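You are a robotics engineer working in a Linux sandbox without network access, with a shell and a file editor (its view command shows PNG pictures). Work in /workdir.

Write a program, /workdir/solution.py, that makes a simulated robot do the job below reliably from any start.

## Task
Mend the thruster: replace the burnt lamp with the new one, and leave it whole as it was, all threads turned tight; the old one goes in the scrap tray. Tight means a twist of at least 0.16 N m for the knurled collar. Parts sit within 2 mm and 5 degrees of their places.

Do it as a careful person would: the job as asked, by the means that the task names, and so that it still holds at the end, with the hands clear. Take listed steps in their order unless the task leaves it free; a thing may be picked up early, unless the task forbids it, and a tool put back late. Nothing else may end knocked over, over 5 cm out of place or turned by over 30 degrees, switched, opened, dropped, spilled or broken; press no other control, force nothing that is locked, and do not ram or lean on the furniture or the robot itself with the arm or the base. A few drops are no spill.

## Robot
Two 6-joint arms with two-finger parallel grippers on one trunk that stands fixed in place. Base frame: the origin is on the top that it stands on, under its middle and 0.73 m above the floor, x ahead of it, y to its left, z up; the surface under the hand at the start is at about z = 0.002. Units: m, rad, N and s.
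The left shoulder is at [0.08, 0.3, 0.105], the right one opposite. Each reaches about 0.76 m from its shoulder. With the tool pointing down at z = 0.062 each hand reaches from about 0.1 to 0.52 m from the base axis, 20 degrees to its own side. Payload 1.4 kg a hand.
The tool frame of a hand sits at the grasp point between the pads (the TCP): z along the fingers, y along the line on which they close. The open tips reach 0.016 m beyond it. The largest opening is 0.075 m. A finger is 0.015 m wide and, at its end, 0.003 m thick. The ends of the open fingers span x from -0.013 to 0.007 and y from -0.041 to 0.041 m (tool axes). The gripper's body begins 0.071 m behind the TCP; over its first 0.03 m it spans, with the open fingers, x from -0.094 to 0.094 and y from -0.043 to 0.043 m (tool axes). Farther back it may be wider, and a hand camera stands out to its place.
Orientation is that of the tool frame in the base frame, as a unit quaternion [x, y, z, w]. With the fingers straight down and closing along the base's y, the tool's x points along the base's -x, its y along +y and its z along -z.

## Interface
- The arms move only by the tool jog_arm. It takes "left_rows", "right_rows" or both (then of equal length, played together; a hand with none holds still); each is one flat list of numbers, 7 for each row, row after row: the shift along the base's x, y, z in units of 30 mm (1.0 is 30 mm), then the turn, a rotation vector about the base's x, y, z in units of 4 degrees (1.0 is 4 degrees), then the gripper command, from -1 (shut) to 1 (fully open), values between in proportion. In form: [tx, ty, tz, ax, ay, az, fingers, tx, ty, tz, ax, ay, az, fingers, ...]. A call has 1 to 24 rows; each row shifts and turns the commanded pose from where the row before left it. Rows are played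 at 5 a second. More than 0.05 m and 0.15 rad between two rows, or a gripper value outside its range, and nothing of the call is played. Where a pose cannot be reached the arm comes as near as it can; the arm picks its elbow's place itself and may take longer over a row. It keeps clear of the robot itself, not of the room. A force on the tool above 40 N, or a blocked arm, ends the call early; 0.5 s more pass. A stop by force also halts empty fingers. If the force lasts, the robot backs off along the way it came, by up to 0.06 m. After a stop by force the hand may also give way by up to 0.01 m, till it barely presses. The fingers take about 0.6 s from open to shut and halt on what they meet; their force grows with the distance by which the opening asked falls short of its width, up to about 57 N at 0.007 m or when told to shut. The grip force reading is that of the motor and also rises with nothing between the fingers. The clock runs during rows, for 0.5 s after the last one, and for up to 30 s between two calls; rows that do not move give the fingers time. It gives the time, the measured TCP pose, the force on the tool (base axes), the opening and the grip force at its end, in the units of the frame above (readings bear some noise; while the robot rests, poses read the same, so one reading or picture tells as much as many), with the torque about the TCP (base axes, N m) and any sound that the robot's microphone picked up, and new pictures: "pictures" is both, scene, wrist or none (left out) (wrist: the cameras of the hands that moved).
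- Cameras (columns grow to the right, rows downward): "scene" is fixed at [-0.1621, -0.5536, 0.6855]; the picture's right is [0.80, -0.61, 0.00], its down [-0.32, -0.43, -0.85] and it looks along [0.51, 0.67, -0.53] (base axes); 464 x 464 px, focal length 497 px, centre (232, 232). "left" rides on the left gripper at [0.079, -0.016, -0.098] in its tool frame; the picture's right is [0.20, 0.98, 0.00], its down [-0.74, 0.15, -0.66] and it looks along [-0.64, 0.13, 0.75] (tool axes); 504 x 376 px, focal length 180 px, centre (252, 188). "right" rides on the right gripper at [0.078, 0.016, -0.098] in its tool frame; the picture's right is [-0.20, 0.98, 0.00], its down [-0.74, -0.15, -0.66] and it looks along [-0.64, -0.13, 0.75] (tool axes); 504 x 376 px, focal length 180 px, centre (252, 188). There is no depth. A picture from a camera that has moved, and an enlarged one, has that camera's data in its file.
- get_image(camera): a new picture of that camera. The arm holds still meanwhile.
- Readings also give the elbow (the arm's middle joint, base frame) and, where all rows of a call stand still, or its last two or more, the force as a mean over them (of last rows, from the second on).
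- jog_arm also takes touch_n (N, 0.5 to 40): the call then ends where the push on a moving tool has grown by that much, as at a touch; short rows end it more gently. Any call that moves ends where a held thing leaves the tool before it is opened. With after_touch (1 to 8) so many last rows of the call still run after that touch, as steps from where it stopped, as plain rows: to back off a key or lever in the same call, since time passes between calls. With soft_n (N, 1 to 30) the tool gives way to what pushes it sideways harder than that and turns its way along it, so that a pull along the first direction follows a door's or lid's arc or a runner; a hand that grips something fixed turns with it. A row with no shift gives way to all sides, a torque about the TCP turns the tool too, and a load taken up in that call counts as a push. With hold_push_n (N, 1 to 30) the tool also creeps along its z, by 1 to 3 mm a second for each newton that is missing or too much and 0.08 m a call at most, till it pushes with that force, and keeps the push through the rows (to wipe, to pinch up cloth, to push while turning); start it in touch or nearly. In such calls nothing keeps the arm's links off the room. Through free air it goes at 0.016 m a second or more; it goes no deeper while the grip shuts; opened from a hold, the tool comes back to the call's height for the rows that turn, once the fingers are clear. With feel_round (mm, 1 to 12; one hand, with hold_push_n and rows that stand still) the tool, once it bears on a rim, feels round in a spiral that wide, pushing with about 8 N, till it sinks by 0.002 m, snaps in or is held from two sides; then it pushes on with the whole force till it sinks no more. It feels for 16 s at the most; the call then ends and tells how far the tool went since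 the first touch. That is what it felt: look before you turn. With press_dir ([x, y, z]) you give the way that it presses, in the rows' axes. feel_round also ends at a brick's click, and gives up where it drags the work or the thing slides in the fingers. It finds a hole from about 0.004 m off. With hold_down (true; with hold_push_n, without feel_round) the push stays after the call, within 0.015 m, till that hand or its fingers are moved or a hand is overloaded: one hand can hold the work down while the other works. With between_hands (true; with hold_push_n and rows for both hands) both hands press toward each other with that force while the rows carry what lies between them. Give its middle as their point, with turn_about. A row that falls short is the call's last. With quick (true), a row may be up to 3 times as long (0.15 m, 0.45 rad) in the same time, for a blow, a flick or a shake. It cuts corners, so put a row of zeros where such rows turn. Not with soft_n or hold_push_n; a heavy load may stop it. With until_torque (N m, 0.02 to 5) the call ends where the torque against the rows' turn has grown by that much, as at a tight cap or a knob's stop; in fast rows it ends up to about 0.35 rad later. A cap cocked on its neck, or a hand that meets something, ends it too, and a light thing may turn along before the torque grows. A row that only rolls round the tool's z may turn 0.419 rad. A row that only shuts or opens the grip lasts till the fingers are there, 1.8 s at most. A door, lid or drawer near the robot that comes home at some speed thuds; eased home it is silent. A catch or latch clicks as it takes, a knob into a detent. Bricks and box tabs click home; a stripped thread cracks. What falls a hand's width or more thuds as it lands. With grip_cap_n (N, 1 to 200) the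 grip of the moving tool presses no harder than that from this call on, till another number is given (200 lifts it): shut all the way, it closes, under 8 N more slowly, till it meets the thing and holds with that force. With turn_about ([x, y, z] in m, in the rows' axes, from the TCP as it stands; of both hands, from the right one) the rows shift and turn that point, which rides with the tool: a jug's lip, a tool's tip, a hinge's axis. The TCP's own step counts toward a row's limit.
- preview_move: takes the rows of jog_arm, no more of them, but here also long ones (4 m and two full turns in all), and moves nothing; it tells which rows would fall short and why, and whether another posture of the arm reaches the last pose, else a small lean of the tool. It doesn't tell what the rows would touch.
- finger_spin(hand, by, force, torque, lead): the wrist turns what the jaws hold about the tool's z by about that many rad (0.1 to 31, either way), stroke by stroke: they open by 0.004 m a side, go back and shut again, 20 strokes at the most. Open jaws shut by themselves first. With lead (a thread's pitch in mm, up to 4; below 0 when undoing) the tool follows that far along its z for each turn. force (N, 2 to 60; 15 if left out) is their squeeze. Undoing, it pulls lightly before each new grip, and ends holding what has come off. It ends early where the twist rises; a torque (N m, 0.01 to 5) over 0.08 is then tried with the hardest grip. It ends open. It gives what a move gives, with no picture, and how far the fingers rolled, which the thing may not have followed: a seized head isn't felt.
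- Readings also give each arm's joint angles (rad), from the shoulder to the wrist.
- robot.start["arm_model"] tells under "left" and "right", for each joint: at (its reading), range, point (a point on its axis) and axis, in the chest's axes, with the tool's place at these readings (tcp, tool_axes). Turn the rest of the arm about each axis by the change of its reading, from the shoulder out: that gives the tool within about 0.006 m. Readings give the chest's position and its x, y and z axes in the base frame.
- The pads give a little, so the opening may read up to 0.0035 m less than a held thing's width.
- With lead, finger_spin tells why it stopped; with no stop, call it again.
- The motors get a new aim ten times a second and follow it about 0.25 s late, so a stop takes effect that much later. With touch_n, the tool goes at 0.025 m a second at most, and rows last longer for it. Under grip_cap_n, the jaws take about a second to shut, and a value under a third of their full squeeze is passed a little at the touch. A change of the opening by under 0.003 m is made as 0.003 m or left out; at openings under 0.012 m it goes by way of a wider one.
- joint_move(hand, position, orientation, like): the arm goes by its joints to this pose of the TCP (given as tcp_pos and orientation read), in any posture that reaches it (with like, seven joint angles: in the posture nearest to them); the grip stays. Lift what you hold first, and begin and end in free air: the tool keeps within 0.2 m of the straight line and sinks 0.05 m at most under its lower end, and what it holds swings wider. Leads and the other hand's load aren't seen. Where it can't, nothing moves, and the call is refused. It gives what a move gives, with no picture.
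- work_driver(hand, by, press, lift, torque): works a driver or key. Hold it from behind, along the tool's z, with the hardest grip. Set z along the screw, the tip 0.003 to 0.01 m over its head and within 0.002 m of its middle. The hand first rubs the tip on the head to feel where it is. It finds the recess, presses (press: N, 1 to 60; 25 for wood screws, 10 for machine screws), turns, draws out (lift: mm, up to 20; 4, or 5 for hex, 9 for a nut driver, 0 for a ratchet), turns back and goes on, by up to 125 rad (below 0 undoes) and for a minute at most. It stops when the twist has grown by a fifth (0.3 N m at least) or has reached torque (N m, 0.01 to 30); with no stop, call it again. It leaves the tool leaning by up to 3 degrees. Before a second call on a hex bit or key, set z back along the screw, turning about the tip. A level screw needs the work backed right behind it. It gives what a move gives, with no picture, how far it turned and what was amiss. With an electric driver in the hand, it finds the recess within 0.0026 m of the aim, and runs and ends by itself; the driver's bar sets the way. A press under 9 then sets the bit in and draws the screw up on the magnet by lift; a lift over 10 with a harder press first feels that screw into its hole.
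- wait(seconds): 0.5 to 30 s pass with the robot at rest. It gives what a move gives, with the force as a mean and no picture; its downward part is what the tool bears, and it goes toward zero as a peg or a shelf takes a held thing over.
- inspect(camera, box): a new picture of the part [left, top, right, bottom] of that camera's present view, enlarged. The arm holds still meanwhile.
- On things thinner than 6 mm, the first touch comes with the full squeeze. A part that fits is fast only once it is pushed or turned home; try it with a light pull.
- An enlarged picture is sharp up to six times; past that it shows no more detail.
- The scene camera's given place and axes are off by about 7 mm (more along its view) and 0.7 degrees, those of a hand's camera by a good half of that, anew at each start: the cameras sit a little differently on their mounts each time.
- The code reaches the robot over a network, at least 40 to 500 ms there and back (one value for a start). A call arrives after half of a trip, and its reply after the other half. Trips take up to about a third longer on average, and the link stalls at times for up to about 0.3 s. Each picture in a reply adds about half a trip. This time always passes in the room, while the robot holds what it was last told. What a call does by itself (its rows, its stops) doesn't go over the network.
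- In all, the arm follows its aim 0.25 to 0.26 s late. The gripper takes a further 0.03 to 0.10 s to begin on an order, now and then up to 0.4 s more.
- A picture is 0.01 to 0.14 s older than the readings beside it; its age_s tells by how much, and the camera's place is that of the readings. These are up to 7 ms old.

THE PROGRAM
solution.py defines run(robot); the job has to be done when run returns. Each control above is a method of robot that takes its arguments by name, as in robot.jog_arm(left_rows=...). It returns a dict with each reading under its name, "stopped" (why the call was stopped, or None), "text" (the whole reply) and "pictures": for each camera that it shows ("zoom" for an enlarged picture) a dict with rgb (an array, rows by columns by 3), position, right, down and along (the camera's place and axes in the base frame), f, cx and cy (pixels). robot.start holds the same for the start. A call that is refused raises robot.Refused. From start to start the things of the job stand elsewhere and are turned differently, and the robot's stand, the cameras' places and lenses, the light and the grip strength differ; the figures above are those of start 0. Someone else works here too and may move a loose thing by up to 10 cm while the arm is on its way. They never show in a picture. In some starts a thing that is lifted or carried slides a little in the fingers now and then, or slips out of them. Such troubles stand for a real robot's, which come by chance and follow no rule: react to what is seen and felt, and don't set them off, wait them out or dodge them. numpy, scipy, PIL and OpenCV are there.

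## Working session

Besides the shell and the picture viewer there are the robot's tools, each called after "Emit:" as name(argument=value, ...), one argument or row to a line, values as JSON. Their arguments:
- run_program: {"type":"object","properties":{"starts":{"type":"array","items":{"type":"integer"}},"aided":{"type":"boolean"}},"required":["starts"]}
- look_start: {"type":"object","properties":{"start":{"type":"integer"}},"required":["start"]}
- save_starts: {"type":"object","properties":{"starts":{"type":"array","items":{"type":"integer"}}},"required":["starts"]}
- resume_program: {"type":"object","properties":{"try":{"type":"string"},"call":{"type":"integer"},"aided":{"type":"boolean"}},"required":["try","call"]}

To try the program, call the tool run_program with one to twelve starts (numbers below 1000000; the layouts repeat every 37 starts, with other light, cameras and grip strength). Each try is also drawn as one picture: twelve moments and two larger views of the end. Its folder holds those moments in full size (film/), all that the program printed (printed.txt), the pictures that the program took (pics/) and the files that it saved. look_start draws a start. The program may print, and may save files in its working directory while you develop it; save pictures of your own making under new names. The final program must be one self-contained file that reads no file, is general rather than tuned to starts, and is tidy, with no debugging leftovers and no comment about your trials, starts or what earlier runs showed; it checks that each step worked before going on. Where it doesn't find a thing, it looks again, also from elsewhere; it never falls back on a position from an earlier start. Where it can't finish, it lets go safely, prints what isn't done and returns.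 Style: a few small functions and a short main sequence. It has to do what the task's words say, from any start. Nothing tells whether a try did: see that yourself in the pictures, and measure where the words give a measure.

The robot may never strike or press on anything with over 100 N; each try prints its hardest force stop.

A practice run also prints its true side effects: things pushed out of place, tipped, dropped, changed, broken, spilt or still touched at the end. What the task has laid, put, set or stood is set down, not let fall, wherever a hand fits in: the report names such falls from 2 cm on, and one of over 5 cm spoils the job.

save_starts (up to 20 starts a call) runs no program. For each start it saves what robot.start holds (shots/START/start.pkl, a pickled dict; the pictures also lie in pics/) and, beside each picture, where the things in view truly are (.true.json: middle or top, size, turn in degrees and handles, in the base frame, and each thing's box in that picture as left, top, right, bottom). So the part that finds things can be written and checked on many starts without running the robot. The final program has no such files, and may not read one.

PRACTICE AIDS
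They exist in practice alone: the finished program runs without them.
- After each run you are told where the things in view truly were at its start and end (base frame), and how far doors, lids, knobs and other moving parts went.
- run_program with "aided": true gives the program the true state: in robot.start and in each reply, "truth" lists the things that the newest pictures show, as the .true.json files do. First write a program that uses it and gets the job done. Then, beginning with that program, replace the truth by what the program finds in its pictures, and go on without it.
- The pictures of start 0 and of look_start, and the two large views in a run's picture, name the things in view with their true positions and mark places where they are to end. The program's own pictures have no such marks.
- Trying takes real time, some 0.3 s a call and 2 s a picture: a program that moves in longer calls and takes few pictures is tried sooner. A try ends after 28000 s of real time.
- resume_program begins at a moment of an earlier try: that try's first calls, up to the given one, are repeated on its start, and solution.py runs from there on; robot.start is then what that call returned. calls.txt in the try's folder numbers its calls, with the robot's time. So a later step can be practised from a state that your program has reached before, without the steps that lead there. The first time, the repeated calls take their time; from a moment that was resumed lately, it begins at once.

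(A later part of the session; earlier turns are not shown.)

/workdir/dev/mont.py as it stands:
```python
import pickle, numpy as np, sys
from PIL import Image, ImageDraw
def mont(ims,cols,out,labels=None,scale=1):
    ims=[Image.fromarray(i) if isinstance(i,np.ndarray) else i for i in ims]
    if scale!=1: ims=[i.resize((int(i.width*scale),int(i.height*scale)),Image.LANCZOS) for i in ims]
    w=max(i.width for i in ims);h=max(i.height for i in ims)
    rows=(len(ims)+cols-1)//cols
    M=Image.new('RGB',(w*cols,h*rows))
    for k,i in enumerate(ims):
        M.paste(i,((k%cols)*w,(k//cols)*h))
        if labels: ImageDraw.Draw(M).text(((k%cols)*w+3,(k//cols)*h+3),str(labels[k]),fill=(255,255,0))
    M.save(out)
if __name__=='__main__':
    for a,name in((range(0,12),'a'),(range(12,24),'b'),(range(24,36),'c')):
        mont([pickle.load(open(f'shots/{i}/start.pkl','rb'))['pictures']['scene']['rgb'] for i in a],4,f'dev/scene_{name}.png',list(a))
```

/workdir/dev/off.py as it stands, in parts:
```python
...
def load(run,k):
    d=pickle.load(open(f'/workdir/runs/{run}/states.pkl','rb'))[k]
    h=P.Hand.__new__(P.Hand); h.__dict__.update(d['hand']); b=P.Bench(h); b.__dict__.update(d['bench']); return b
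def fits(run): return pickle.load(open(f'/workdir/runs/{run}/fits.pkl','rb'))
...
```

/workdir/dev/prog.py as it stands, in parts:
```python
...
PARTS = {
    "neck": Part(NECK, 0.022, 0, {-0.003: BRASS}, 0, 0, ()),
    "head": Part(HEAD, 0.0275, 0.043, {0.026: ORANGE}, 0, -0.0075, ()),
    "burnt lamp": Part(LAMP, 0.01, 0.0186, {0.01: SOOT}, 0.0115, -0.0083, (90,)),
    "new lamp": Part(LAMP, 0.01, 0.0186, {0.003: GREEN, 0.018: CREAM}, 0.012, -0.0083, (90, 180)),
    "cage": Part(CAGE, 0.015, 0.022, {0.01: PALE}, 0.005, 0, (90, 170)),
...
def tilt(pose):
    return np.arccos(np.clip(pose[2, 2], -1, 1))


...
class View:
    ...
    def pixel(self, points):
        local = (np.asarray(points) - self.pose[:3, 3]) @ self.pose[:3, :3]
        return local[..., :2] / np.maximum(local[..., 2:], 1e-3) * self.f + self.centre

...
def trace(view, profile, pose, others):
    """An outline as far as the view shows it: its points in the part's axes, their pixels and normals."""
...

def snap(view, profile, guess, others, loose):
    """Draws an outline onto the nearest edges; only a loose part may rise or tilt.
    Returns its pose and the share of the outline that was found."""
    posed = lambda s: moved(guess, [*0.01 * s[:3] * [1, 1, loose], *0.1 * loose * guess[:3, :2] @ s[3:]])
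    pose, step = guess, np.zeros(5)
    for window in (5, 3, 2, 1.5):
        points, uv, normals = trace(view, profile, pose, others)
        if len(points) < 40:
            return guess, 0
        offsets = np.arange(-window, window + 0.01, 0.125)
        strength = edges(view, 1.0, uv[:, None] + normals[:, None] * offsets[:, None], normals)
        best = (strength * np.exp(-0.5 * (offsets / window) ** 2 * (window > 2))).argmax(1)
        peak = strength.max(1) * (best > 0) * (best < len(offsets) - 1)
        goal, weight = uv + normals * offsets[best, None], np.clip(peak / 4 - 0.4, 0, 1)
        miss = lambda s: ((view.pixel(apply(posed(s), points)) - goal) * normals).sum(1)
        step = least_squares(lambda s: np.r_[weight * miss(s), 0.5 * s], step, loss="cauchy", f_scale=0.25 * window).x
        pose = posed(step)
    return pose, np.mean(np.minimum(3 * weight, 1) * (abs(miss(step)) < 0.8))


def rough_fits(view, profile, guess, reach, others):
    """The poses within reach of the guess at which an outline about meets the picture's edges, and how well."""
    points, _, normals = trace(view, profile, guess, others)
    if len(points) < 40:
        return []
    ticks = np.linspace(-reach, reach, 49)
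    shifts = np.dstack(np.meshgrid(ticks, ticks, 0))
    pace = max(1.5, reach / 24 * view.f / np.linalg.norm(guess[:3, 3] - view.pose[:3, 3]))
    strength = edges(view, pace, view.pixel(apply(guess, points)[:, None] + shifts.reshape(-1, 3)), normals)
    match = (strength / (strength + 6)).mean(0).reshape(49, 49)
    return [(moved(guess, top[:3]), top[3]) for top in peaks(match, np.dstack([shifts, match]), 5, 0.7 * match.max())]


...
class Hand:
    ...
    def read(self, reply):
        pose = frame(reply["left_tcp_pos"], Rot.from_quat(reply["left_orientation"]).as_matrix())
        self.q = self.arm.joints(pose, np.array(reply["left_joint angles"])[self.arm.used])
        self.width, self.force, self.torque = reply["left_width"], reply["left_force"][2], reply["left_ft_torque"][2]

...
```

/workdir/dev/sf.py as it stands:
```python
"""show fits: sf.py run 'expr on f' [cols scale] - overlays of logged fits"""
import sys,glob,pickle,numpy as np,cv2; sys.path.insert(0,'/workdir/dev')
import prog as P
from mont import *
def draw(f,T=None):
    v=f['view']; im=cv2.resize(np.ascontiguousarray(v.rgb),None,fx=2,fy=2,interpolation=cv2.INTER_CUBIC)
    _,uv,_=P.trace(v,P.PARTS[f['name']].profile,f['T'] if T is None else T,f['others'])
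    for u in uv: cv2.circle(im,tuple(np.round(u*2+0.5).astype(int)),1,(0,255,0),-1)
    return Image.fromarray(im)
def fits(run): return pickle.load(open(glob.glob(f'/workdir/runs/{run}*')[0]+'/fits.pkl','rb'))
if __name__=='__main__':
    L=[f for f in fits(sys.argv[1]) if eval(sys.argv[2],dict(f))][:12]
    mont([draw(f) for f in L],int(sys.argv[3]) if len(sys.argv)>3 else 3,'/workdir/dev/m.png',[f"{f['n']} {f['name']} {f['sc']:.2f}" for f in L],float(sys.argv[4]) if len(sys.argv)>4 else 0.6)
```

```bash
cd /workdir; sed -n '/DROPPED 22/,/TRIAL 22/p' runs/057_start6/trace.txt | grep -v 'look True' | awk '/fit/{split($0,a,"sc"); if (a[2]+0<0.3) next} {print}' | cut -c1-170 | head -40; python3 dev/sf.py 057_start9 "456<n<500 and sc>.3" 4 0.45
```

```text
[524] DROPPED 22 collar
[581]    fit collar [356.2 168.3  36.3] x81 tilt94@-71 sc0.62 
[584]    fit collar [411.6 130.9 135.5] x61 tilt93@-85 sc0.56 
[588]    fit collar [556.1  -4.6  33.4] x26 tilt92@87 sc0.55 
[633]   !! searched collar None  knurled collar[0.475, 0.104, 0.019]y114t21
[634] TRIAL 22 collar r67 [0.475, 0.104, 0.019] t21 -> FAIL the collar is nowhere to be seen calls 524+110 end tilt 21 body [0.409, 0.114] -71.0 0
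```

View /workdir/dev/m.png

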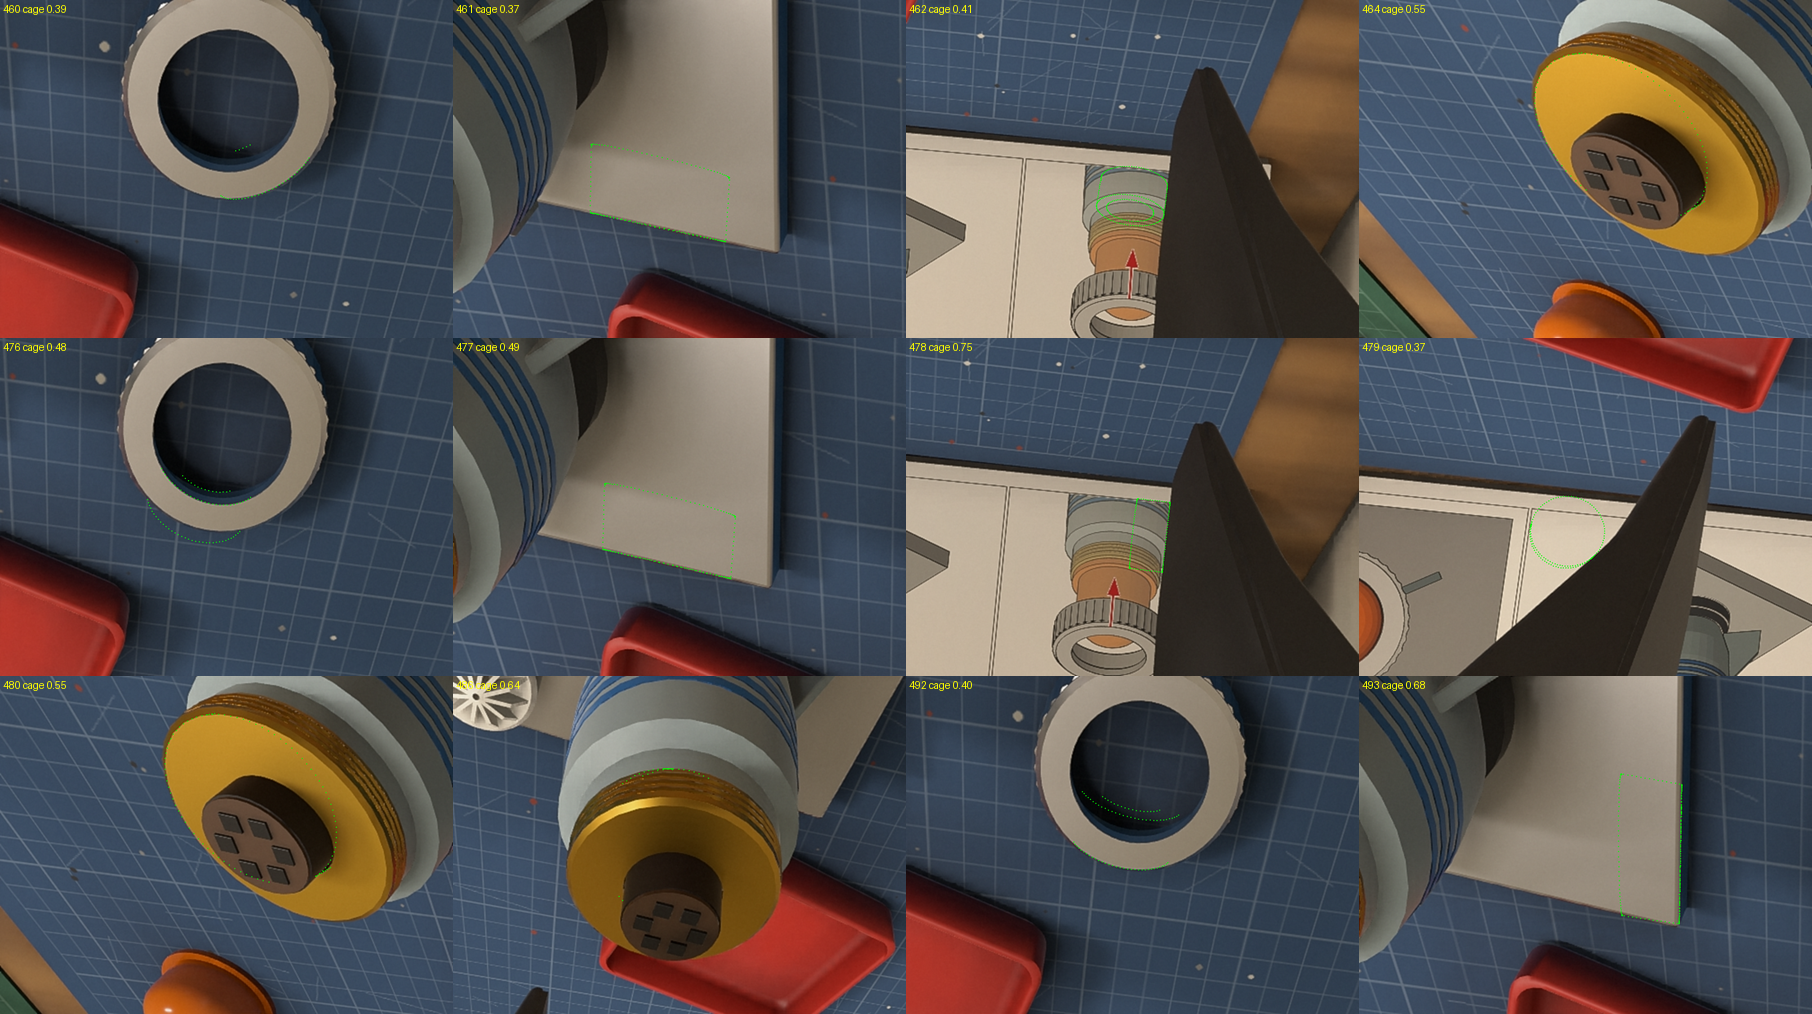

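```bash
cd /workdir; cat > dev/t6.py <<'E'
import sys,glob; sys.path.insert(0,'/workdir/dev')
from off import *
from prog import *
import collections
R=collections.defaultdict(list)
for d in sorted(glob.glob('/workdir/runs/05[01]*/fits.pkl')+glob.glob('/workdir/runs/057*/fits.pkl')):
    run=d.split('/')[-2]
    for f in fits(run):
        if f['sc']<.4: continue
        pr=PARTS[f['name']].profile; a=len(trace(f['view'],pr,f['T'],f['others'])[0]); b=len(trace(f['view'],pr,f['T'],[])[0])
        R[f['name'],f['held']==f['name'],bool(f['T'][2,3]>.06)].append((round(a/max(b,1),2),a,round(f['sc'],2),run[2:],f['n'],round(np.degrees(tilt(f['T'])))))
for k,v in sorted(R.items()):
    v.sort(); x=np.array([e[0] for e in v]); n=np.array([e[1] for e in v]); print(k,len(v),'frac',np.percentile(x,[0,2,10,50]).round(2).tolist(),'n',np.percentile(n,[0,2,10,50]).tolist(),[ (e[0],e[1],float(e[2]),e[3],e[4],e[5]) for e in v[:4] if e[0]<.5])
E
timeout 550 python3 dev/t6.py
```

```text
('burnt lamp', False, False) 16 frac [1.0, 1.0, 1.0, 1.0] n [186.0, 186.0, 186.0, 186.0] []
('burnt lamp', False, True) 48 frac [0.67, 0.67, 0.72, 0.75] n [125.0, 125.0, 133.7, 139.0] []
('burnt lamp', True, False) 16 frac [1.0, 1.0, 1.0, 1.0] n [186.0, 186.0, 186.0, 186.0] []
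('burnt lamp', True, True) 16 frac [1.0, 1.0, 1.0, 1.0] n [186.0, 186.0, 186.0, 186.0] []
('cage', False, False) 108 frac [0.35, 0.51, 1.0, 1.0] n [80.0, 85.0, 126.0, 163.0] [(0.35, 80, 0.48, '7_start9', 476, 103)]
('cage', False, True) 81 frac [0.19, 0.25, 0.35, 1.0] n [42.0, 54.6, 74.0, 163.0] [(0.19, 42, 0.64, '7_start9', 486, 142), (0.23, 51, 0.6, '7_start9', 502, 145), (0.26, 57, 0.53, '7_start9', 512, 140), (0.29, 64, 0.49, '7_start9', 532, 144)]
('cage', True, False) 38 frac [1.0, 1.0, 1.0, 1.0] n [163.0, 163.0, 163.0, 163.0] []
('cage', True, True) 41 frac [1.0, 1.0, 1.0, 1.0] n [163.0, 163.0, 163.0, 163.0] []
('collar', False, False) 195 frac [0.25, 0.97, 1.0, 1.0] n [114.0, 259.28, 289.0, 499.0] [(0.25, 114, 0.41, '7_start1', 296, 88)]
('collar', False, True) 318 frac [0.43, 0.73, 0.78, 0.8] n [57.0, 83.4, 377.0, 388.0] [(0.43, 57, 1.0, '7_start1', 880, 2), (0.45, 104, 0.77, '7_start24', 824, 16), (0.48, 63, 0.97, '7_start1', 664, 3)]
('collar', True, False) 69 frac [1.0, 1.0, 1.0, 1.0] n [433.0, 469.0, 475.0, 485.0] []
('collar', True, True) 28 frac [1.0, 1.0, 1.0, 1.0] n [483.0, 483.0, 483.0, 485.0] []
('dome', False, False) 56 frac [1.0, 1.0, 1.0, 1.0] n [296.0, 296.0, 298.0, 300.0] []
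('dome', False, True) 72 frac [0.65, 0.68, 0.75, 1.0] n [194.0, 205.78, 228.3, 300.0] []
('dome', True, False) 30 frac [1.0, 1.0, 1.0, 1.0] n [300.0, 300.0, 302.0, 304.0] []
('dome', True, True) 29 frac [1.0, 1.0, 1.0, 1.0] n [300.0, 300.0, 301.6, 304.0] []
('head', False, True) 16 frac [1.0, 1.0, 1.0, 1.0] n [490.0, 490.3, 491.5, 494.5] []
('neck', False, True) 38 frac [0.6, 0.61, 0.63, 0.78] n [237.0, 239.96, 250.1, 300.5] []
('new lamp', False, False) 55 frac [1.0, 1.0, 1.0, 1.0] n [97.0, 144.28, 186.0, 186.0] []
('new lamp', False, True) 12 frac [0.75, 0.75, 0.75, 0.76] n [139.0, 139.0, 139.0, 141.0] []
('new lamp', True, False) 13 frac [1.0, 1.0, 1.0, 1.0] n [180.0, 180.48, 182.8, 186.0] []
('new lamp', True, True) 13 frac [1.0, 1.0, 1.0, 1.0] n [166.0, 170.8, 186.0, 186.0] []
```

```bash
cd /workdir; python3 - <<'E'
p='dev/prog.py'; s=open(p).read()
def rep(a,b):
    global s
    assert s.count(a)==1,a
    s=s.replace(a,b)
rep('''def snap(view, profile, guess, others, loose):''','''def coverage(profile, found):
    """The share of an outline's points that were found; it counts for less where few of them are in sight."""
    return found.sum(0) / max(len(found), 9000 * profile[:, 0].max())


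def snap(view, profile, guess, others, loose):''')
rep("return pose, np.mean(np.minimum(3 * weight, 1) * (abs(miss(step)) < 0.8))","return pose, coverage(profile, np.minimum(3 * weight, 1) * (abs(miss(step)) < 0.8))")
rep("match = (strength / (strength + 6)).mean(0).reshape(49, 49)","match = coverage(profile, strength / (strength + 6)).reshape(49, 49)")
open(p,'w').write(s)
E
sed -n '/DROPPED 22/,/TRIAL 22/p' runs/057_start6/trace.txt | grep -v 'look True' | grep 'd\[' | cut -c1-100 | sed -n 15,32p; sed -n '/DROPPED 20/,/searched/p' runs/057_start6/trace.txt | tail -4 | cut -c1-120
cat > dev/t5.py <<'E'
import sys,glob; sys.path.insert(0,'/workdir/dev')
from off import *
from prog import *
from mont import *
run=sys.argv[1]; t=np.array(eval(sys.argv[2]))
L=[l for l in pickle.load(open(f'/workdir/runs/{run}/looks.pkl','rb')) if eval(sys.argv[3],dict(l))][:6]; ims=[]
for l in L:
    v=l['view']; im=np.ascontiguousarray(v.rgb).copy(); u=v.pixel(t); cv2.circle(im,tuple(np.round(u).astype(int)),28,(255,0,255),1); ims.append(Image.fromarray(im[:220]))
mont(ims,2,'/workdir/dev/m.png',[f"{l['n']} {l['view'].sure}" for l in L],1.0)
E
python3 dev/t5.py 057_start6 "[0.475,0.104,0.019]" "530<n<580"
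```

```text
[551]    fit collar [388.9  90.9  11.9] d[6.9 6.9 2.9] tilt5@-108 sc0.12 
[552]    fit collar [386.1 128.9 115.9] d[-12.9   7.4   1.9] tilt2@-86 sc0.16 
[556]    fit collar [496.1 119.7  17.4] d[ 4.1 -4.3  8.4] tilt4@-10 sc0.15 
[557]    fit collar [387.7 155.7   5.6] d[13.7 -4.3 -3.4] tilt2@-123 sc0.14 
[558]    fit collar [  62.7 -213.5    2. ] d[ 12.7 -13.5   0. ]  sc0.12 
[559]    fit collar [556.3   9.1   2. ] d[-3.7  7.1  0. ]  sc0.12 
[560]    fit collar [556.7  90.6   2. ] d[-5.3 -5.4  0. ]  sc0.10 
[561]    fit collar [403.9 136.6 114.6] d[ 4.9 15.   0.6] tilt3@-131 sc0.15 
[566]    fit collar [510.7 119.4   2. ] d[10.7 -4.6  0. ]  sc0.14 
[567]    fit collar [372.5 142.8  11.3] d[ 8.5 -7.2  2.3] tilt7@168 sc0.09 
[568]    fit collar [420.1  94.3  15.5] d[0.1 8.3 6.5] tilt7@2 sc0.11 
[569]    fit collar [553.7  13.9   2. ] d[-4.3  3.9  0. ]  sc0.09 
[570]    fit collar [388.7 108.9 112.6] d[-10.4 -12.6  -1.4] tilt2@155 sc0.22 
[574]    fit collar [400.  146.7   1.9] d[ -2.  -19.3  -7.1] tilt10@122 sc0.11 
[575]    fit collar [555.6 345.8   2. ] d[ 11.6 -10.2   0. ]  sc0.17 
[576]    fit collar [559.3  10.8   2. ] d[5.3 2.8 0. ]  sc0.13 
[577]    fit collar [388.  138.  117.2] d[-11.   16.5   3.2] tilt1@-156 sc0.19 
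[581]    fit collar [364.9 144.2  11.7] d[-1.1 -9.8  2.7] tilt2@150 sc0.08 
[308]    fit collar [396.8 130.1 104.2] x61 tilt11@-25 sc0.26 
[312]    fit collar [460.5 116.6  12.9] d[-9.5  0.6  3.9] tilt5@19 sc0.20 
[312]    fit collar [460.1 115.5  12.4] x81 tilt21@19 sc0.68 
[312]   !! searched collar [460.1 115.5  12.4] 21 knurled collar[0.473, 0.109, 0.019]y-22t21
```

View /workdir/dev/m.png

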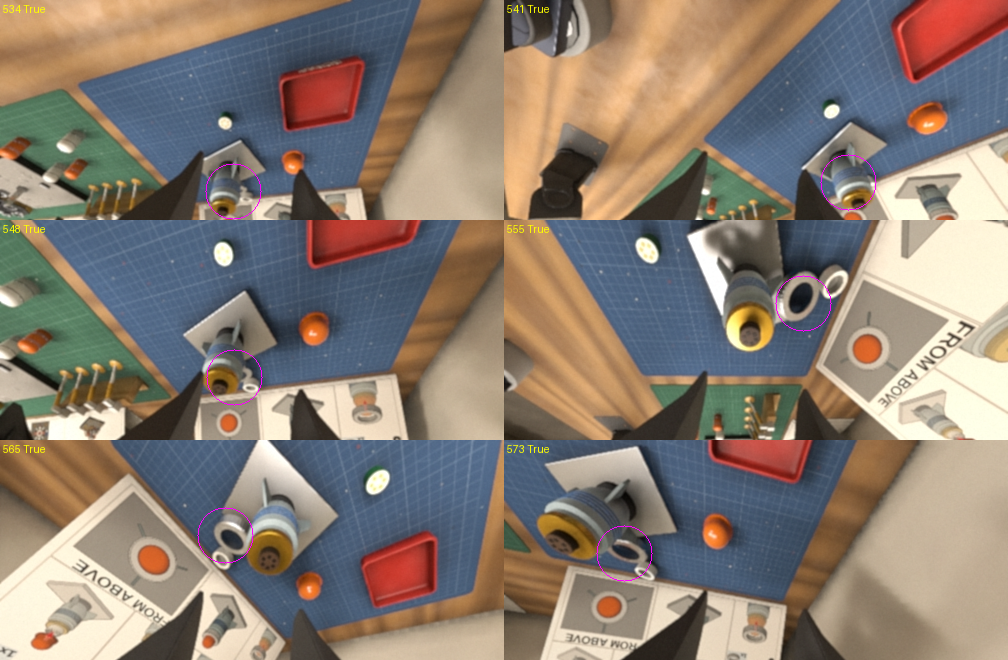

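```bash
cd /workdir; cat > solution.py <<'E'
import sys; sys.path.insert(0,'/workdir/dev'); import wrap
def run(robot): wrap.run(robot,drops=2,p=1/200)
E
cp dev/prog.py dev/prog_058.py
```

```text
(no output)
```

Emit:
run_program(
  starts=[2,5,12,17,18,21,29,34],
  aided=true,
)

```text
start 2: the program ran to its end; ended at 1357 s after 880 calls; force stops 0; side effects: none; picture: runs/058_start2/film.png
truly, at the start (base frame, m): thruster body middle [0.413, 0.191, 0.058], turned -104.0 degrees; lamp middle [0.308, 0.059, 0.012], turned -111.0 degrees; thruster dome middle [0.413, 0.191, 0.132], turned -104.0 degrees; knurled collar middle [0.413, 0.191, 0.114], turned -104.0 degrees; scrap top [0.3, 0.283, 0.006], turned -90.0 degrees; landing leg middle [0.441, -0.263, 0.044], turned 180.0 degrees; landing leg middle [0.441, -0.219, 0.044], turned -180.0 degrees; white fuel tank middle [0.34, -0.262, 0.024], turned -90.0 degrees; scrap tray middle [0.3, 0.283, 0.013], turned -90.0 degrees; landing leg middle [0.441, -0.175, 0.044], turned -180.0 degrees; orange fuel tank middle [0.34, -0.202, 0.024], turned -90.0 degrees; moon base middle [0.37, -0.412, 0.037], turned -90.0 degrees; orange fuel tank middle [0.27, -0.262, 0.024], turned -90.0 degrees; landing leg middle [0.441, -0.131, 0.044], turned -180.0 degrees; leaflet middle [0.644, 0.183, 0.133], turned -90.0 degrees; leaflet middle [0.644, -0.442, 0.133], turned -90.0 degrees
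truly, at the end (base frame, m): thruster body middle [0.412, 0.192, 0.058], turned -109.0 degrees; thruster dome middle [0.412, 0.192, 0.132], turned -109.0 degrees; knurled collar middle [0.412, 0.192, 0.114], turned -91.0 degrees; burnt lamp middle [0.304, 0.286, 0.016], turned -88.0 degrees; scrap top [0.3, 0.283, 0.006], turned -90.0 degrees; landing leg middle [0.441, -0.263, 0.044], turned 180.0 degrees; landing leg middle [0.441, -0.219, 0.044], turned -180.0 degrees; white fuel tank middle [0.34, -0.262, 0.024], turned -90.0 degrees; landing leg middle [0.441, -0.175, 0.044], turned -180.0 degrees; orange fuel tank middle [0.34, -0.202, 0.024], turned -90.0 degrees; moon base middle [0.37, -0.412, 0.037], turned -90.0 degrees; orange fuel tank middle [0.27, -0.262, 0.024], turned -90.0 degrees; landing leg middle [0.441, -0.131, 0.044], turned -180.0 degrees; scrap tray middle [0.3, 0.283, 0.013], turned -90.0 degrees; leaflet middle [0.644, 0.183, 0.133], turned -90.0 degrees; leaflet middle [0.644, -0.442, 0.133], turned -90.0 degrees
Once more for the collar: it slipped out of the fingers.
Once more for the collar: it has moved.
Once more for the collar: it lay awkwardly.
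Once more for the collar: it lay awkwardly.
Once more for the burnt lamp: it slipped out of the fingers.

start 5: the program ran to its end; ended at 840 s after 720 calls; force stops 0; side effects: none; picture: runs/058_start5/film.png
truly, at the start (base frame, m): thruster body middle [0.407, 0.135, 0.058], turned -120.0 degrees; lamp middle [0.274, 0.268, 0.012], turned -159.0 degrees; thruster dome middle [0.407, 0.135, 0.132], turned -120.0 degrees; knurled collar middle [0.407, 0.135, 0.114], turned -120.0 degrees; scrap top [0.233, 0.076, 0.006], turned -4.0 degrees; landing leg middle [0.441, -0.213, 0.044], turned 180.0 degrees; moon base middle [0.37, -0.362, 0.037], turned -90.0 degrees; white fuel tank middle [0.34, -0.212, 0.024], turned -90.0 degrees; landing leg middle [0.441, -0.169, 0.044], turned -180.0 degrees; orange fuel tank middle [0.27, -0.212, 0.024], turned -90.0 degrees; orange fuel tank middle [0.34, -0.152, 0.024], turned -90.0 degrees; landing leg middle [0.441, -0.125, 0.044], turned -180.0 degrees; landing leg middle [0.441, -0.081, 0.044], turned -180.0 degrees; leaflet middle [0.64, 0.235, 0.133], turned -90.0 degrees; white fuel tank middle [0.28, -0.087, 0.024], turned -90.0 degrees; leaflet middle [0.644, -0.392, 0.133], turned -90.0 degrees
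truly, at the end (base frame, m): thruster body middle [0.407, 0.135, 0.058], turned -122.0 degrees; thruster dome middle [0.408, 0.135, 0.132], turned -133.0 degrees; knurled collar middle [0.407, 0.135, 0.114], turned 180.0 degrees; burnt lamp middle [0.236, 0.074, 0.016], turned -152.0 degrees; scrap top [0.233, 0.076, 0.006], turned -4.0 degrees; landing leg middle [0.441, -0.213, 0.044], turned 180.0 degrees; moon base middle [0.37, -0.362, 0.037], turned -90.0 degrees; white fuel tank middle [0.34, -0.212, 0.024], turned -90.0 degrees; landing leg middle [0.441, -0.169, 0.044], turned -180.0 degrees; orange fuel tank middle [0.27, -0.212, 0.024], turned -90.0 degrees; orange fuel tank middle [0.34, -0.152, 0.024], turned -90.0 degrees; landing leg middle [0.441, -0.125, 0.044], turned -180.0 degrees; landing leg middle [0.441, -0.081, 0.044], turned -180.0 degrees; leaflet middle [0.644, -0.392, 0.133], turned -90.0 degrees; white fuel tank middle [0.28, -0.087, 0.024], turned -90.0 degrees; engine bell middle [0.27, -0.517, 0.017], turned -90.0 degrees
Once more for the new lamp: it slipped out of the fingers.

start 12: the program ran to its end; ended at 918 s after 801 calls; force stops 0; side effects: none; picture: runs/058_start12/film.png
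truly, at the start (base frame, m): thruster body middle [0.297, 0.188, 0.058], turned -100.0 degrees; lamp middle [0.318, 0.089, 0.012], turned -91.0 degrees; thruster dome middle [0.297, 0.188, 0.132], turned -100.0 degrees; knurled collar middle [0.297, 0.188, 0.114], turned -100.0 degrees; scrap top [0.311, 0.001, 0.006], turned 94.0 degrees; landing leg middle [0.441, -0.263, 0.044], turned 180.0 degrees; landing leg middle [0.441, -0.219, 0.044], turned -180.0 degrees; white fuel tank middle [0.34, -0.262, 0.024], turned -90.0 degrees; landing leg middle [0.441, -0.175, 0.044], turned -180.0 degrees; orange fuel tank middle [0.34, -0.202, 0.024], turned -90.0 degrees; moon base middle [0.37, -0.412, 0.037], turned -90.0 degrees; orange fuel tank middle [0.27, -0.262, 0.024], turned -90.0 degrees; landing leg middle [0.441, -0.131, 0.044], turned -180.0 degrees; leaflet middle [0.636, 0.178, 0.133], turned -90.0 degrees; leaflet middle [0.644, -0.442, 0.133], turned -90.0 degrees; scrap tray middle [0.311, 0.001, 0.013], turned 94.0 degrees
truly, at the end (base frame, m): thruster body middle [0.295, 0.192, 0.058], turned -108.0 degrees; thruster dome middle [0.294, 0.192, 0.132], turned -109.0 degrees; knurled collar middle [0.295, 0.192, 0.114], turned -51.0 degrees; burnt lamp middle [0.313, -0.003, 0.016], turned -127.0 degrees; scrap top [0.311, 0.001, 0.006], turned 94.0 degrees; landing leg middle [0.441, -0.263, 0.044], turned 180.0 degrees; landing leg middle [0.441, -0.219, 0.044], turned -180.0 degrees; white fuel tank middle [0.34, -0.262, 0.024], turned -90.0 degrees; landing leg middle [0.441, -0.175, 0.044], turned -180.0 degrees; orange fuel tank middle [0.34, -0.202, 0.024], turned -90.0 degrees; moon base middle [0.37, -0.412, 0.037], turned -90.0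 degrees; orange fuel tank middle [0.27, -0.262, 0.024], turned -90.0 degrees; landing leg middle [0.441, -0.131, 0.044], turned -180.0 degrees; leaflet middle [0.644, -0.442, 0.133], turned -90.0 degrees; scrap tray middle [0.311, 0.001, 0.013], turned 94.0 degrees; leaflet middle [0.636, 0.178, 0.133], turned -90.0 degrees
Once more for the new lamp: it slipped out of the fingers.
Once more for the new lamp: it needs a better grip.
Once more for the dome: it slipped out of the fingers.

start 17: the program ran to its end; ended at 956 s after 661 calls; force stops 0; side effects: none; picture: runs/058_start17/film.png
truly, at the start (base frame, m): thruster body middle [0.219, 0.165, 0.058], turned -100.0 degrees; lamp middle [0.386, 0.304, 0.012], turned -105.0 degrees; thruster dome middle [0.219, 0.165, 0.132], turned -100.0 degrees; knurled collar middle [0.219, 0.165, 0.114], turned -100.0 degrees; scrap top [0.2, 0.383, 0.006], turned -90.0 degrees; leaflet middle [0.544, 0.285, 0.133], turned -90.0 degrees; leaflet middle [0.544, -0.342, 0.133], turned -90.0 degrees; landing leg middle [0.341, -0.163, 0.044], turned 180.0 degrees; moon base middle [0.27, -0.312, 0.037], turned -90.0 degrees; landing leg middle [0.341, -0.119, 0.044], turned -180.0 degrees; white fuel tank middle [0.24, -0.162, 0.024], turned -90.0 degrees; landing leg middle [0.341, -0.075, 0.044], turned -180.0 degrees; scrap tray middle [0.2, 0.383, 0.013], turned -90.0 degrees; orange fuel tank middle [0.24, -0.102, 0.024], turned -90.0 degrees; landing leg middle [0.341, -0.031, 0.044], turned -180.0 degrees; orange fuel tank middle [0.17, -0.162, 0.024], turned -90.0 degrees
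truly, at the end (base frame, m): thruster body middle [0.219, 0.167, 0.058], turned -103.0 degrees; thruster dome middle [0.218, 0.167, 0.132], turned -99.0 degrees; knurled collar middle [0.219, 0.167, 0.114], turned -63.0 degrees; burnt lamp middle [0.205, 0.384, 0.016], turned -75.0 degrees; scrap top [0.2, 0.383, 0.006], turned -90.0 degrees; leaflet middle [0.544, -0.342, 0.133], turned -90.0 degrees; landing leg middle [0.341, -0.163, 0.044], turned 180.0 degrees; moon base middle [0.27, -0.312, 0.037], turned -90.0 degrees; landing leg middle [0.341, -0.119, 0.044], turned -180.0 degrees; white fuel tank middle [0.24, -0.162, 0.024], turned -90.0 degrees; landing leg middle [0.341, -0.075, 0.044], turned -180.0 degrees; orange fuel tank middle [0.24, -0.102, 0.024], turned -90.0 degrees; landing leg middle [0.341, -0.031, 0.044], turned -180.0 degrees; orange fuel tank middle [0.17, -0.162, 0.024], turned -90.0 degrees; white fuel tank middle [0.18, -0.037, 0.024], turned -90.0 degrees; scrap tray middle [0.2, 0.383, 0.013], turned -90.0 degrees

start 18: the program ran to its end; ended at 1284 s after 817 calls; force stops 0; side effects: none; picture: runs/058_start18/film.png
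truly, at the start (base frame, m): thruster body middle [0.436, 0.153, 0.058], turned -115.0 degrees; lamp middle [0.261, 0.107, 0.012], turned 26.0 degrees; thruster dome middle [0.436, 0.153, 0.132], turned -115.0 degrees; knurled collar middle [0.436, 0.153, 0.114], turned -115.0 degrees; scrap top [0.271, 0.199, 0.006], turned 11.0 degrees; landing leg middle [0.441, -0.213, 0.044], turned 180.0 degrees; moon base middle [0.37, -0.362, 0.037], turned -90.0 degrees; white fuel tank middle [0.34, -0.212, 0.024], turned -90.0 degrees; landing leg middle [0.441, -0.169, 0.044], turned -180.0 degrees; orange fuel tank middle [0.27, -0.212, 0.024], turned -90.0 degrees; orange fuel tank middle [0.34, -0.152, 0.024], turned -90.0 degrees; scrap tray middle [0.271, 0.199, 0.013], turned 11.0 degrees; landing leg middle [0.441, -0.125, 0.044], turned -180.0 degrees; landing leg middle [0.441, -0.081, 0.044], turned -180.0 degrees; leaflet middle [0.644, 0.233, 0.133], turned -90.0 degrees; white fuel tank middle [0.28, -0.087, 0.024], turned -90.0 degrees
truly, at the end (base frame, m): thruster body middle [0.433, 0.155, 0.058], turned -116.0 degrees; thruster dome middle [0.433, 0.155, 0.132], turned -116.0 degrees; knurled collar middle [0.433, 0.155, 0.114], turned -60.0 degrees; burnt lamp middle [0.274, 0.198, 0.016], turned 64.0 degrees; scrap top [0.271, 0.199, 0.006], turned 11.0 degrees; landing leg middle [0.441, -0.213, 0.044], turned 180.0 degrees; moon base middle [0.37, -0.362, 0.037], turned -90.0 degrees; white fuel tank middle [0.34, -0.212, 0.024], turned -90.0 degrees; landing leg middle [0.441, -0.169, 0.044], turned -180.0 degrees; orange fuel tank middle [0.27, -0.212, 0.024], turned -90.0 degrees; orange fuel tank middle [0.34, -0.152, 0.024], turned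 -90.0 degrees; landing leg middle [0.441, -0.125, 0.044], turned -180.0 degrees; landing leg middle [0.441, -0.081, 0.044], turned -180.0 degrees; leaflet middle [0.644, 0.233, 0.133], turned -90.0 degrees; white fuel tank middle [0.28, -0.087, 0.024], turned -90.0 degrees; leaflet middle [0.644, -0.392, 0.133], turned -90.0 degrees
Once more for the dome: it slipped out of the fingers.
Once more for the burnt lamp: it slipped out of the fingers.
Once more for the burnt lamp: it lay awkwardly.
Once more for the burnt lamp: it has moved.

start 21: the program ran to its end; ended at 1114 s after 722 calls; force stops 0; side effects: none; picture: runs/058_start21/film.png
truly, at the start (base frame, m): thruster body middle [0.428, 0.157, 0.058], turned -68.0 degrees; lamp middle [0.272, 0.104, 0.012], turned -130.0 degrees; thruster dome middle [0.428, 0.157, 0.132], turned -68.0 degrees; knurled collar middle [0.428, 0.157, 0.114], turned -68.0 degrees; scrap top [0.3, 0.283, 0.006], turned -90.0 degrees; landing leg middle [0.441, -0.263, 0.044], turned 180.0 degrees; landing leg middle [0.441, -0.219, 0.044], turned -180.0 degrees; white fuel tank middle [0.34, -0.262, 0.024], turned -90.0 degrees; scrap tray middle [0.3, 0.283, 0.013], turned -90.0 degrees; landing leg middle [0.441, -0.175, 0.044], turned -180.0 degrees; orange fuel tank middle [0.34, -0.202, 0.024], turned -90.0 degrees; moon base middle [0.37, -0.412, 0.037], turned -90.0 degrees; orange fuel tank middle [0.27, -0.262, 0.024], turned -90.0 degrees; landing leg middle [0.441, -0.131, 0.044], turned -180.0 degrees; white fuel tank middle [0.28, -0.137, 0.024], turned -90.0 degrees; leaflet middle [0.644, 0.183, 0.133], turned -90.0 degrees
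truly, at the end (base frame, m): thruster body middle [0.428, 0.157, 0.058], turned -68.0 degrees; thruster dome middle [0.427, 0.157, 0.132], turned -67.0 degrees; knurled collar middle [0.428, 0.157, 0.114], turned -11.0 degrees; burnt lamp middle [0.301, 0.285, 0.016], turned -51.0 degrees; scrap top [0.3, 0.283, 0.006], turned -90.0 degrees; landing leg middle [0.441, -0.263, 0.044], turned 180.0 degrees; landing leg middle [0.441, -0.219, 0.044], turned -180.0 degrees; white fuel tank middle [0.34, -0.262, 0.024], turned -90.0 degrees; landing leg middle [0.441, -0.175, 0.044], turned -180.0 degrees; orange fuel tank middle [0.34, -0.202, 0.024], turned -90.0 degrees; moon base middle [0.37, -0.412, 0.037], turned -90.0 degrees; orange fuel tank middle [0.27, -0.262, 0.024], turned -90.0 degrees; landing leg middle [0.441, -0.131, 0.044], turned -180.0 degrees; white fuel tank middle [0.28, -0.137, 0.024], turned -90.0 degrees; leaflet middle [0.644, 0.183, 0.133], turned -90.0 degrees; scrap tray middle [0.3, 0.283, 0.013], turned -90.0 degrees

start 29: the program ran to its end; ended at 1228 s after 772 calls; force stops 0; side effects: none; picture: runs/058_start29/film.png
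truly, at the start (base frame, m): thruster body middle [0.27, 0.096, 0.058], turned -63.0 degrees; lamp middle [0.364, 0.197, 0.012], turned 102.0 degrees; thruster dome middle [0.27, 0.096, 0.132], turned -63.0 degrees; knurled collar middle [0.27, 0.096, 0.114], turned -63.0 degrees; scrap top [0.25, 0.283, 0.006], turned -90.0 degrees; landing leg middle [0.391, -0.263, 0.044], turned 180.0 degrees; landing leg middle [0.391, -0.219, 0.044], turned -180.0 degrees; landing leg middle [0.391, -0.175, 0.044], turned -180.0 degrees; white fuel tank middle [0.29, -0.262, 0.024], turned -90.0 degrees; orange fuel tank middle [0.29, -0.202, 0.024], turned -90.0 degrees; moon base middle [0.32, -0.412, 0.037], turned -90.0 degrees; landing leg middle [0.391, -0.131, 0.044], turned -180.0 degrees; scrap tray middle [0.25, 0.283, 0.013], turned -90.0 degrees; orange fuel tank middle [0.22, -0.262, 0.024], turned -90.0 degrees; leaflet middle [0.593, 0.182, 0.133], turned -92.0 degrees; leaflet middle [0.594, -0.442, 0.133], turned -90.0 degrees
truly, at the end (base frame, m): thruster body middle [0.27, 0.099, 0.058], turned -69.0 degrees; thruster dome middle [0.269, 0.098, 0.132], turned -66.0 degrees; knurled collar middle [0.27, 0.099, 0.114], turned -117.0 degrees; burnt lamp middle [0.254, 0.284, 0.016], turned 23.0 degrees; scrap top [0.25, 0.283, 0.006], turned -90.0 degrees; landing leg middle [0.391, -0.263, 0.044], turned 180.0 degrees; landing leg middle [0.391, -0.219, 0.044], turned -180.0 degrees; landing leg middle [0.391, -0.175, 0.044], turned -180.0 degrees; white fuel tank middle [0.29, -0.262, 0.024], turned -90.0 degrees; orange fuel tank middle [0.29, -0.202, 0.024], turned -90.0 degrees; moon base middle [0.32, -0.412, 0.037], turned -90.0 degrees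; landing leg middle [0.391, -0.131, 0.044], turned -180.0 degrees; orange fuel tank middle [0.22, -0.262, 0.024], turned -90.0 degrees; leaflet middle [0.594, -0.442, 0.133], turned -90.0 degrees; scrap tray middle [0.25, 0.283, 0.013], turned -90.0 degrees; leaflet middle [0.593, 0.182, 0.133], turned -92.0 degrees
Once more for the collar: it slipped out of the fingers.
Once more for the collar: it lay awkwardly.

start 34: the program ran to its end; ended at 868 s after 667 calls; force stops 0; side effects: none; picture: runs/058_start34/film.png
truly, at the start (base frame, m): thruster body middle [0.33, 0.188, 0.058], turned -88.0 degrees; lamp middle [0.235, 0.212, 0.012], turned 162.0 degrees; thruster dome middle [0.33, 0.188, 0.132], turned -88.0 degrees; knurled collar middle [0.33, 0.188, 0.114], turned -88.0 degrees; landing leg middle [0.391, -0.213, 0.044], turned 180.0 degrees; landing leg middle [0.391, -0.169, 0.044], turned -180.0 degrees; moon base middle [0.32, -0.362, 0.037], turned -90.0 degrees; white fuel tank middle [0.29, -0.212, 0.024], turned -90.0 degrees; landing leg middle [0.391, -0.125, 0.044], turned -180.0 degrees; scrap tray middle [0.25, 0.333, 0.013], turned -90.0 degrees; leaflet middle [0.596, 0.248, 0.133], turned -91.0 degrees; orange fuel tank middle [0.29, -0.152, 0.024], turned -90.0 degrees; leaflet middle [0.594, -0.392, 0.133], turned -90.0 degrees; orange fuel tank middle [0.22, -0.212, 0.024], turned -90.0 degrees; landing leg middle [0.391, -0.081, 0.044], turned -180.0 degrees; white fuel tank middle [0.23, -0.087, 0.024], turned -90.0 degrees
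truly, at the end (base frame, m): thruster body middle [0.33, 0.188, 0.058], turned -88.0 degrees; thruster dome middle [0.33, 0.188, 0.132], turned -88.0 degrees; knurled collar middle [0.33, 0.188, 0.114], turned -35.0 degrees; burnt lamp middle [0.253, 0.331, 0.016], turned -99.0 degrees; scrap top [0.25, 0.333, 0.006], turned -90.0 degrees; landing leg middle [0.391, -0.213, 0.044], turned 180.0 degrees; landing leg middle [0.391, -0.169, 0.044], turned -180.0 degrees; moon base middle [0.32, -0.362, 0.037], turned -90.0 degrees; white fuel tank middle [0.29, -0.212, 0.024], turned -90.0 degrees; landing leg middle [0.391, -0.125, 0.044], turned -180.0 degrees; orange fuel tank middle [0.29, -0.152, 0.024], turned -90.0 degrees; leaflet middle [0.594, -0.392, 0.133], turned -90.0 degrees; orange fuel tank middle [0.22, -0.212, 0.024], turned -90.0 degrees; landing leg middle [0.391, -0.081, 0.044], turned -180.0 degrees; scrap tray middle [0.25, 0.333, 0.013], turned -90.0 degrees; white fuel tank middle [0.23, -0.087, 0.024], turned -90.0 degrees
```

```bash
cd /workdir; cp dev/prog.py solution.py; grep -H -E "DROP|let_go (new lamp|cage)|nip True" runs/058_start*/trace.txt | sed 's/runs.058_//; s/trace.txt//' | sed -E 's/idle (\S+) .*((\s\S+){7}) thruster body.*/idle \1 ..\2/' | cut -c1-170
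```

```text
start12/:[245]   let_go cage w0.042 T-0.01 vane cage[0.48, 0.243, 0.013]y-84t0
start12/:[331]   !! DROP new lamp from [292.3 185.9 156.5] neck [296.8 185.2 114. ] 0.0
start12/:[384]   let_go new lamp w0.0322 T0.02 lamp[0.438, 0.083, 0.012]y-93t0
start12/:[459]   let_go new lamp w0.0319 T-0.02 lamp[0.296, 0.188, 0.115]y-119t0 burnt lamp[0.313, -0.003, 0.016]y-127t0
start12/:[522]   let_go cage w0.042 T0.01 vane cage[0.296, 0.188, 0.125]y-103t0
start12/:[546]   !! DROP dome from [408.9 302.2  54.5] neck [296.8 185.1 114. ] 0.0
start12/:[796]    nip True idle 0.04 .. 0.31 0.25 0.33 0.29 0.27 0.55 0.63
start17/:[244]   let_go cage w0.0423 T0.0 vane cage[0.34, 0.223, 0.013]y-90t0
start17/:[351]   let_go new lamp w0.0319 T0.0 lamp[0.219, 0.165, 0.115]y-144t0
start17/:[406]   let_go cage w0.0423 T0.02 vane cage[0.219, 0.165, 0.125]y-99t0
start17/:[656]    nip True idle 0.04 .. 0.18 0.2 0.19 0.28 0.31 0.41 0.56
start18/:[186]   !! DROP dome from [398.2 271.6 114.4] neck [434.6 149.3 114. ] 0.0
start18/:[284]   let_go cage w0.0424 T0.02 vane cage[0.458, 0.353, 0.013]y-82t0
start18/:[309]   !! DROP burnt lamp from [434.3 153.1 163.2] neck [434.6 149.3 114. ] 0.0
start18/:[493]   let_go new lamp w0.0317 T0.0 lamp[0.435, 0.152, 0.115]y33t0
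start18/:[560]   let_go cage w0.0424 T0.07 vane cage[0.434, 0.152, 0.125]y-112t0
start18/:[812]    nip True idle 0.02 .. 0.2 0.17 0.19 0.29 0.28 0.43 0.55
start2/:[144]   !! DROP collar from [429.3 308.6 172.7] neck [423.4 188.3 114. ] 0.0
start2/:[415]   let_go cage w0.0424 T-0.05 vane cage[0.408, 0.065, 0.013]y-119t0
start2/:[445]   !! DROP burnt lamp from [302.1 284.9 129.9] neck [423.4 188.3 114. ] 0.0
start2/:[562]   let_go new lamp w0.032 T-0.01 lamp[0.413, 0.191, 0.115]y-85t0
start2/:[625]   let_go cage w0.0426 T0.03 vane cage[0.413, 0.192, 0.125]y-102t0
start2/:[875]    nip True idle 0.03 .. 0.2 0.3 0.3 0.3 0.16 0.57 0.59
start21/:[249]   let_go cage w0.0422 T0.0 vane cage[0.3, 0.002, 0.013]y-94t0
start21/:[367]   let_go new lamp w0.0319 T-0.03 lamp[0.427, 0.157, 0.115]y-109t0
start21/:[444]   let_go cage w0.0426 T0.0 vane cage[0.427, 0.156, 0.125]y-64t0
start21/:[717]    nip True idle 0.04 .. 0.15 0.24 0.3 0.32 0.25 0.52 0.46
start29/:[243]   let_go cage w0.0424 T0.0 vane cage[0.21, 0.003, 0.013]y-68t0
start29/:[358]   !! DROP new lamp from [271.6  94.4 132.9] neck [270.6 102.7 114. ] 0.0188
start29/:[359]   let_go new lamp w0.032 T-0.02 lamp[0.27, 0.095, 0.115]y77t0
start29/:[418]   let_go cage w0.0424 T-0.02 vane cage[0.27, 0.095, 0.125]y-63t0
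start29/:[511]   !! DROP collar from [308.1 161.3 194.8] neck [270.6 102.7 114. ] 0.0
start29/:[767]    nip True idle 0.03 .. 0.21 0.23 0.29 0.3 0.32 0.54 0.51
start34/:[250]   let_go cage w0.0423 T-0.01 vane cage[0.32, 0.052, 0.013]y-110t0
start34/:[352]   let_go new lamp w0.0319 T0.03 lamp[0.33, 0.188, 0.115]y-119t0
start34/:[412]   let_go cage w0.0423 T0.02 vane cage[0.331, 0.188, 0.125]y-89t0
start34/:[662]    nip True idle 0.06 .. 0.27 0.28 0.31 0.44 0.37 0.23 0.51
start5/:[239]   let_go cage w0.0421 T0.0 vane cage[0.28, 0.184, 0.013]y-132t0
start5/:[317]   !! DROP new lamp from [324.2 217.  197.4] neck [397.4 132.3 114. ] 0.0
start5/:[376]   !! DROP new lamp from [408.3 129.7 134.8] neck [397.9 132.3 114. ] 0.0187
start5/:[382]   let_go new lamp w0.0316 T-0.02 lamp[0.408, 0.135, 0.115]y-81t0
start5/:[451]   let_go cage w0.0421 T-0.02 vane cage[0.407, 0.135, 0.125]y-128t0
start5/:[715]    nip True idle 0.04 .. 0.2 0.21 0.27 0.28 0.28 0.55 0.56
```

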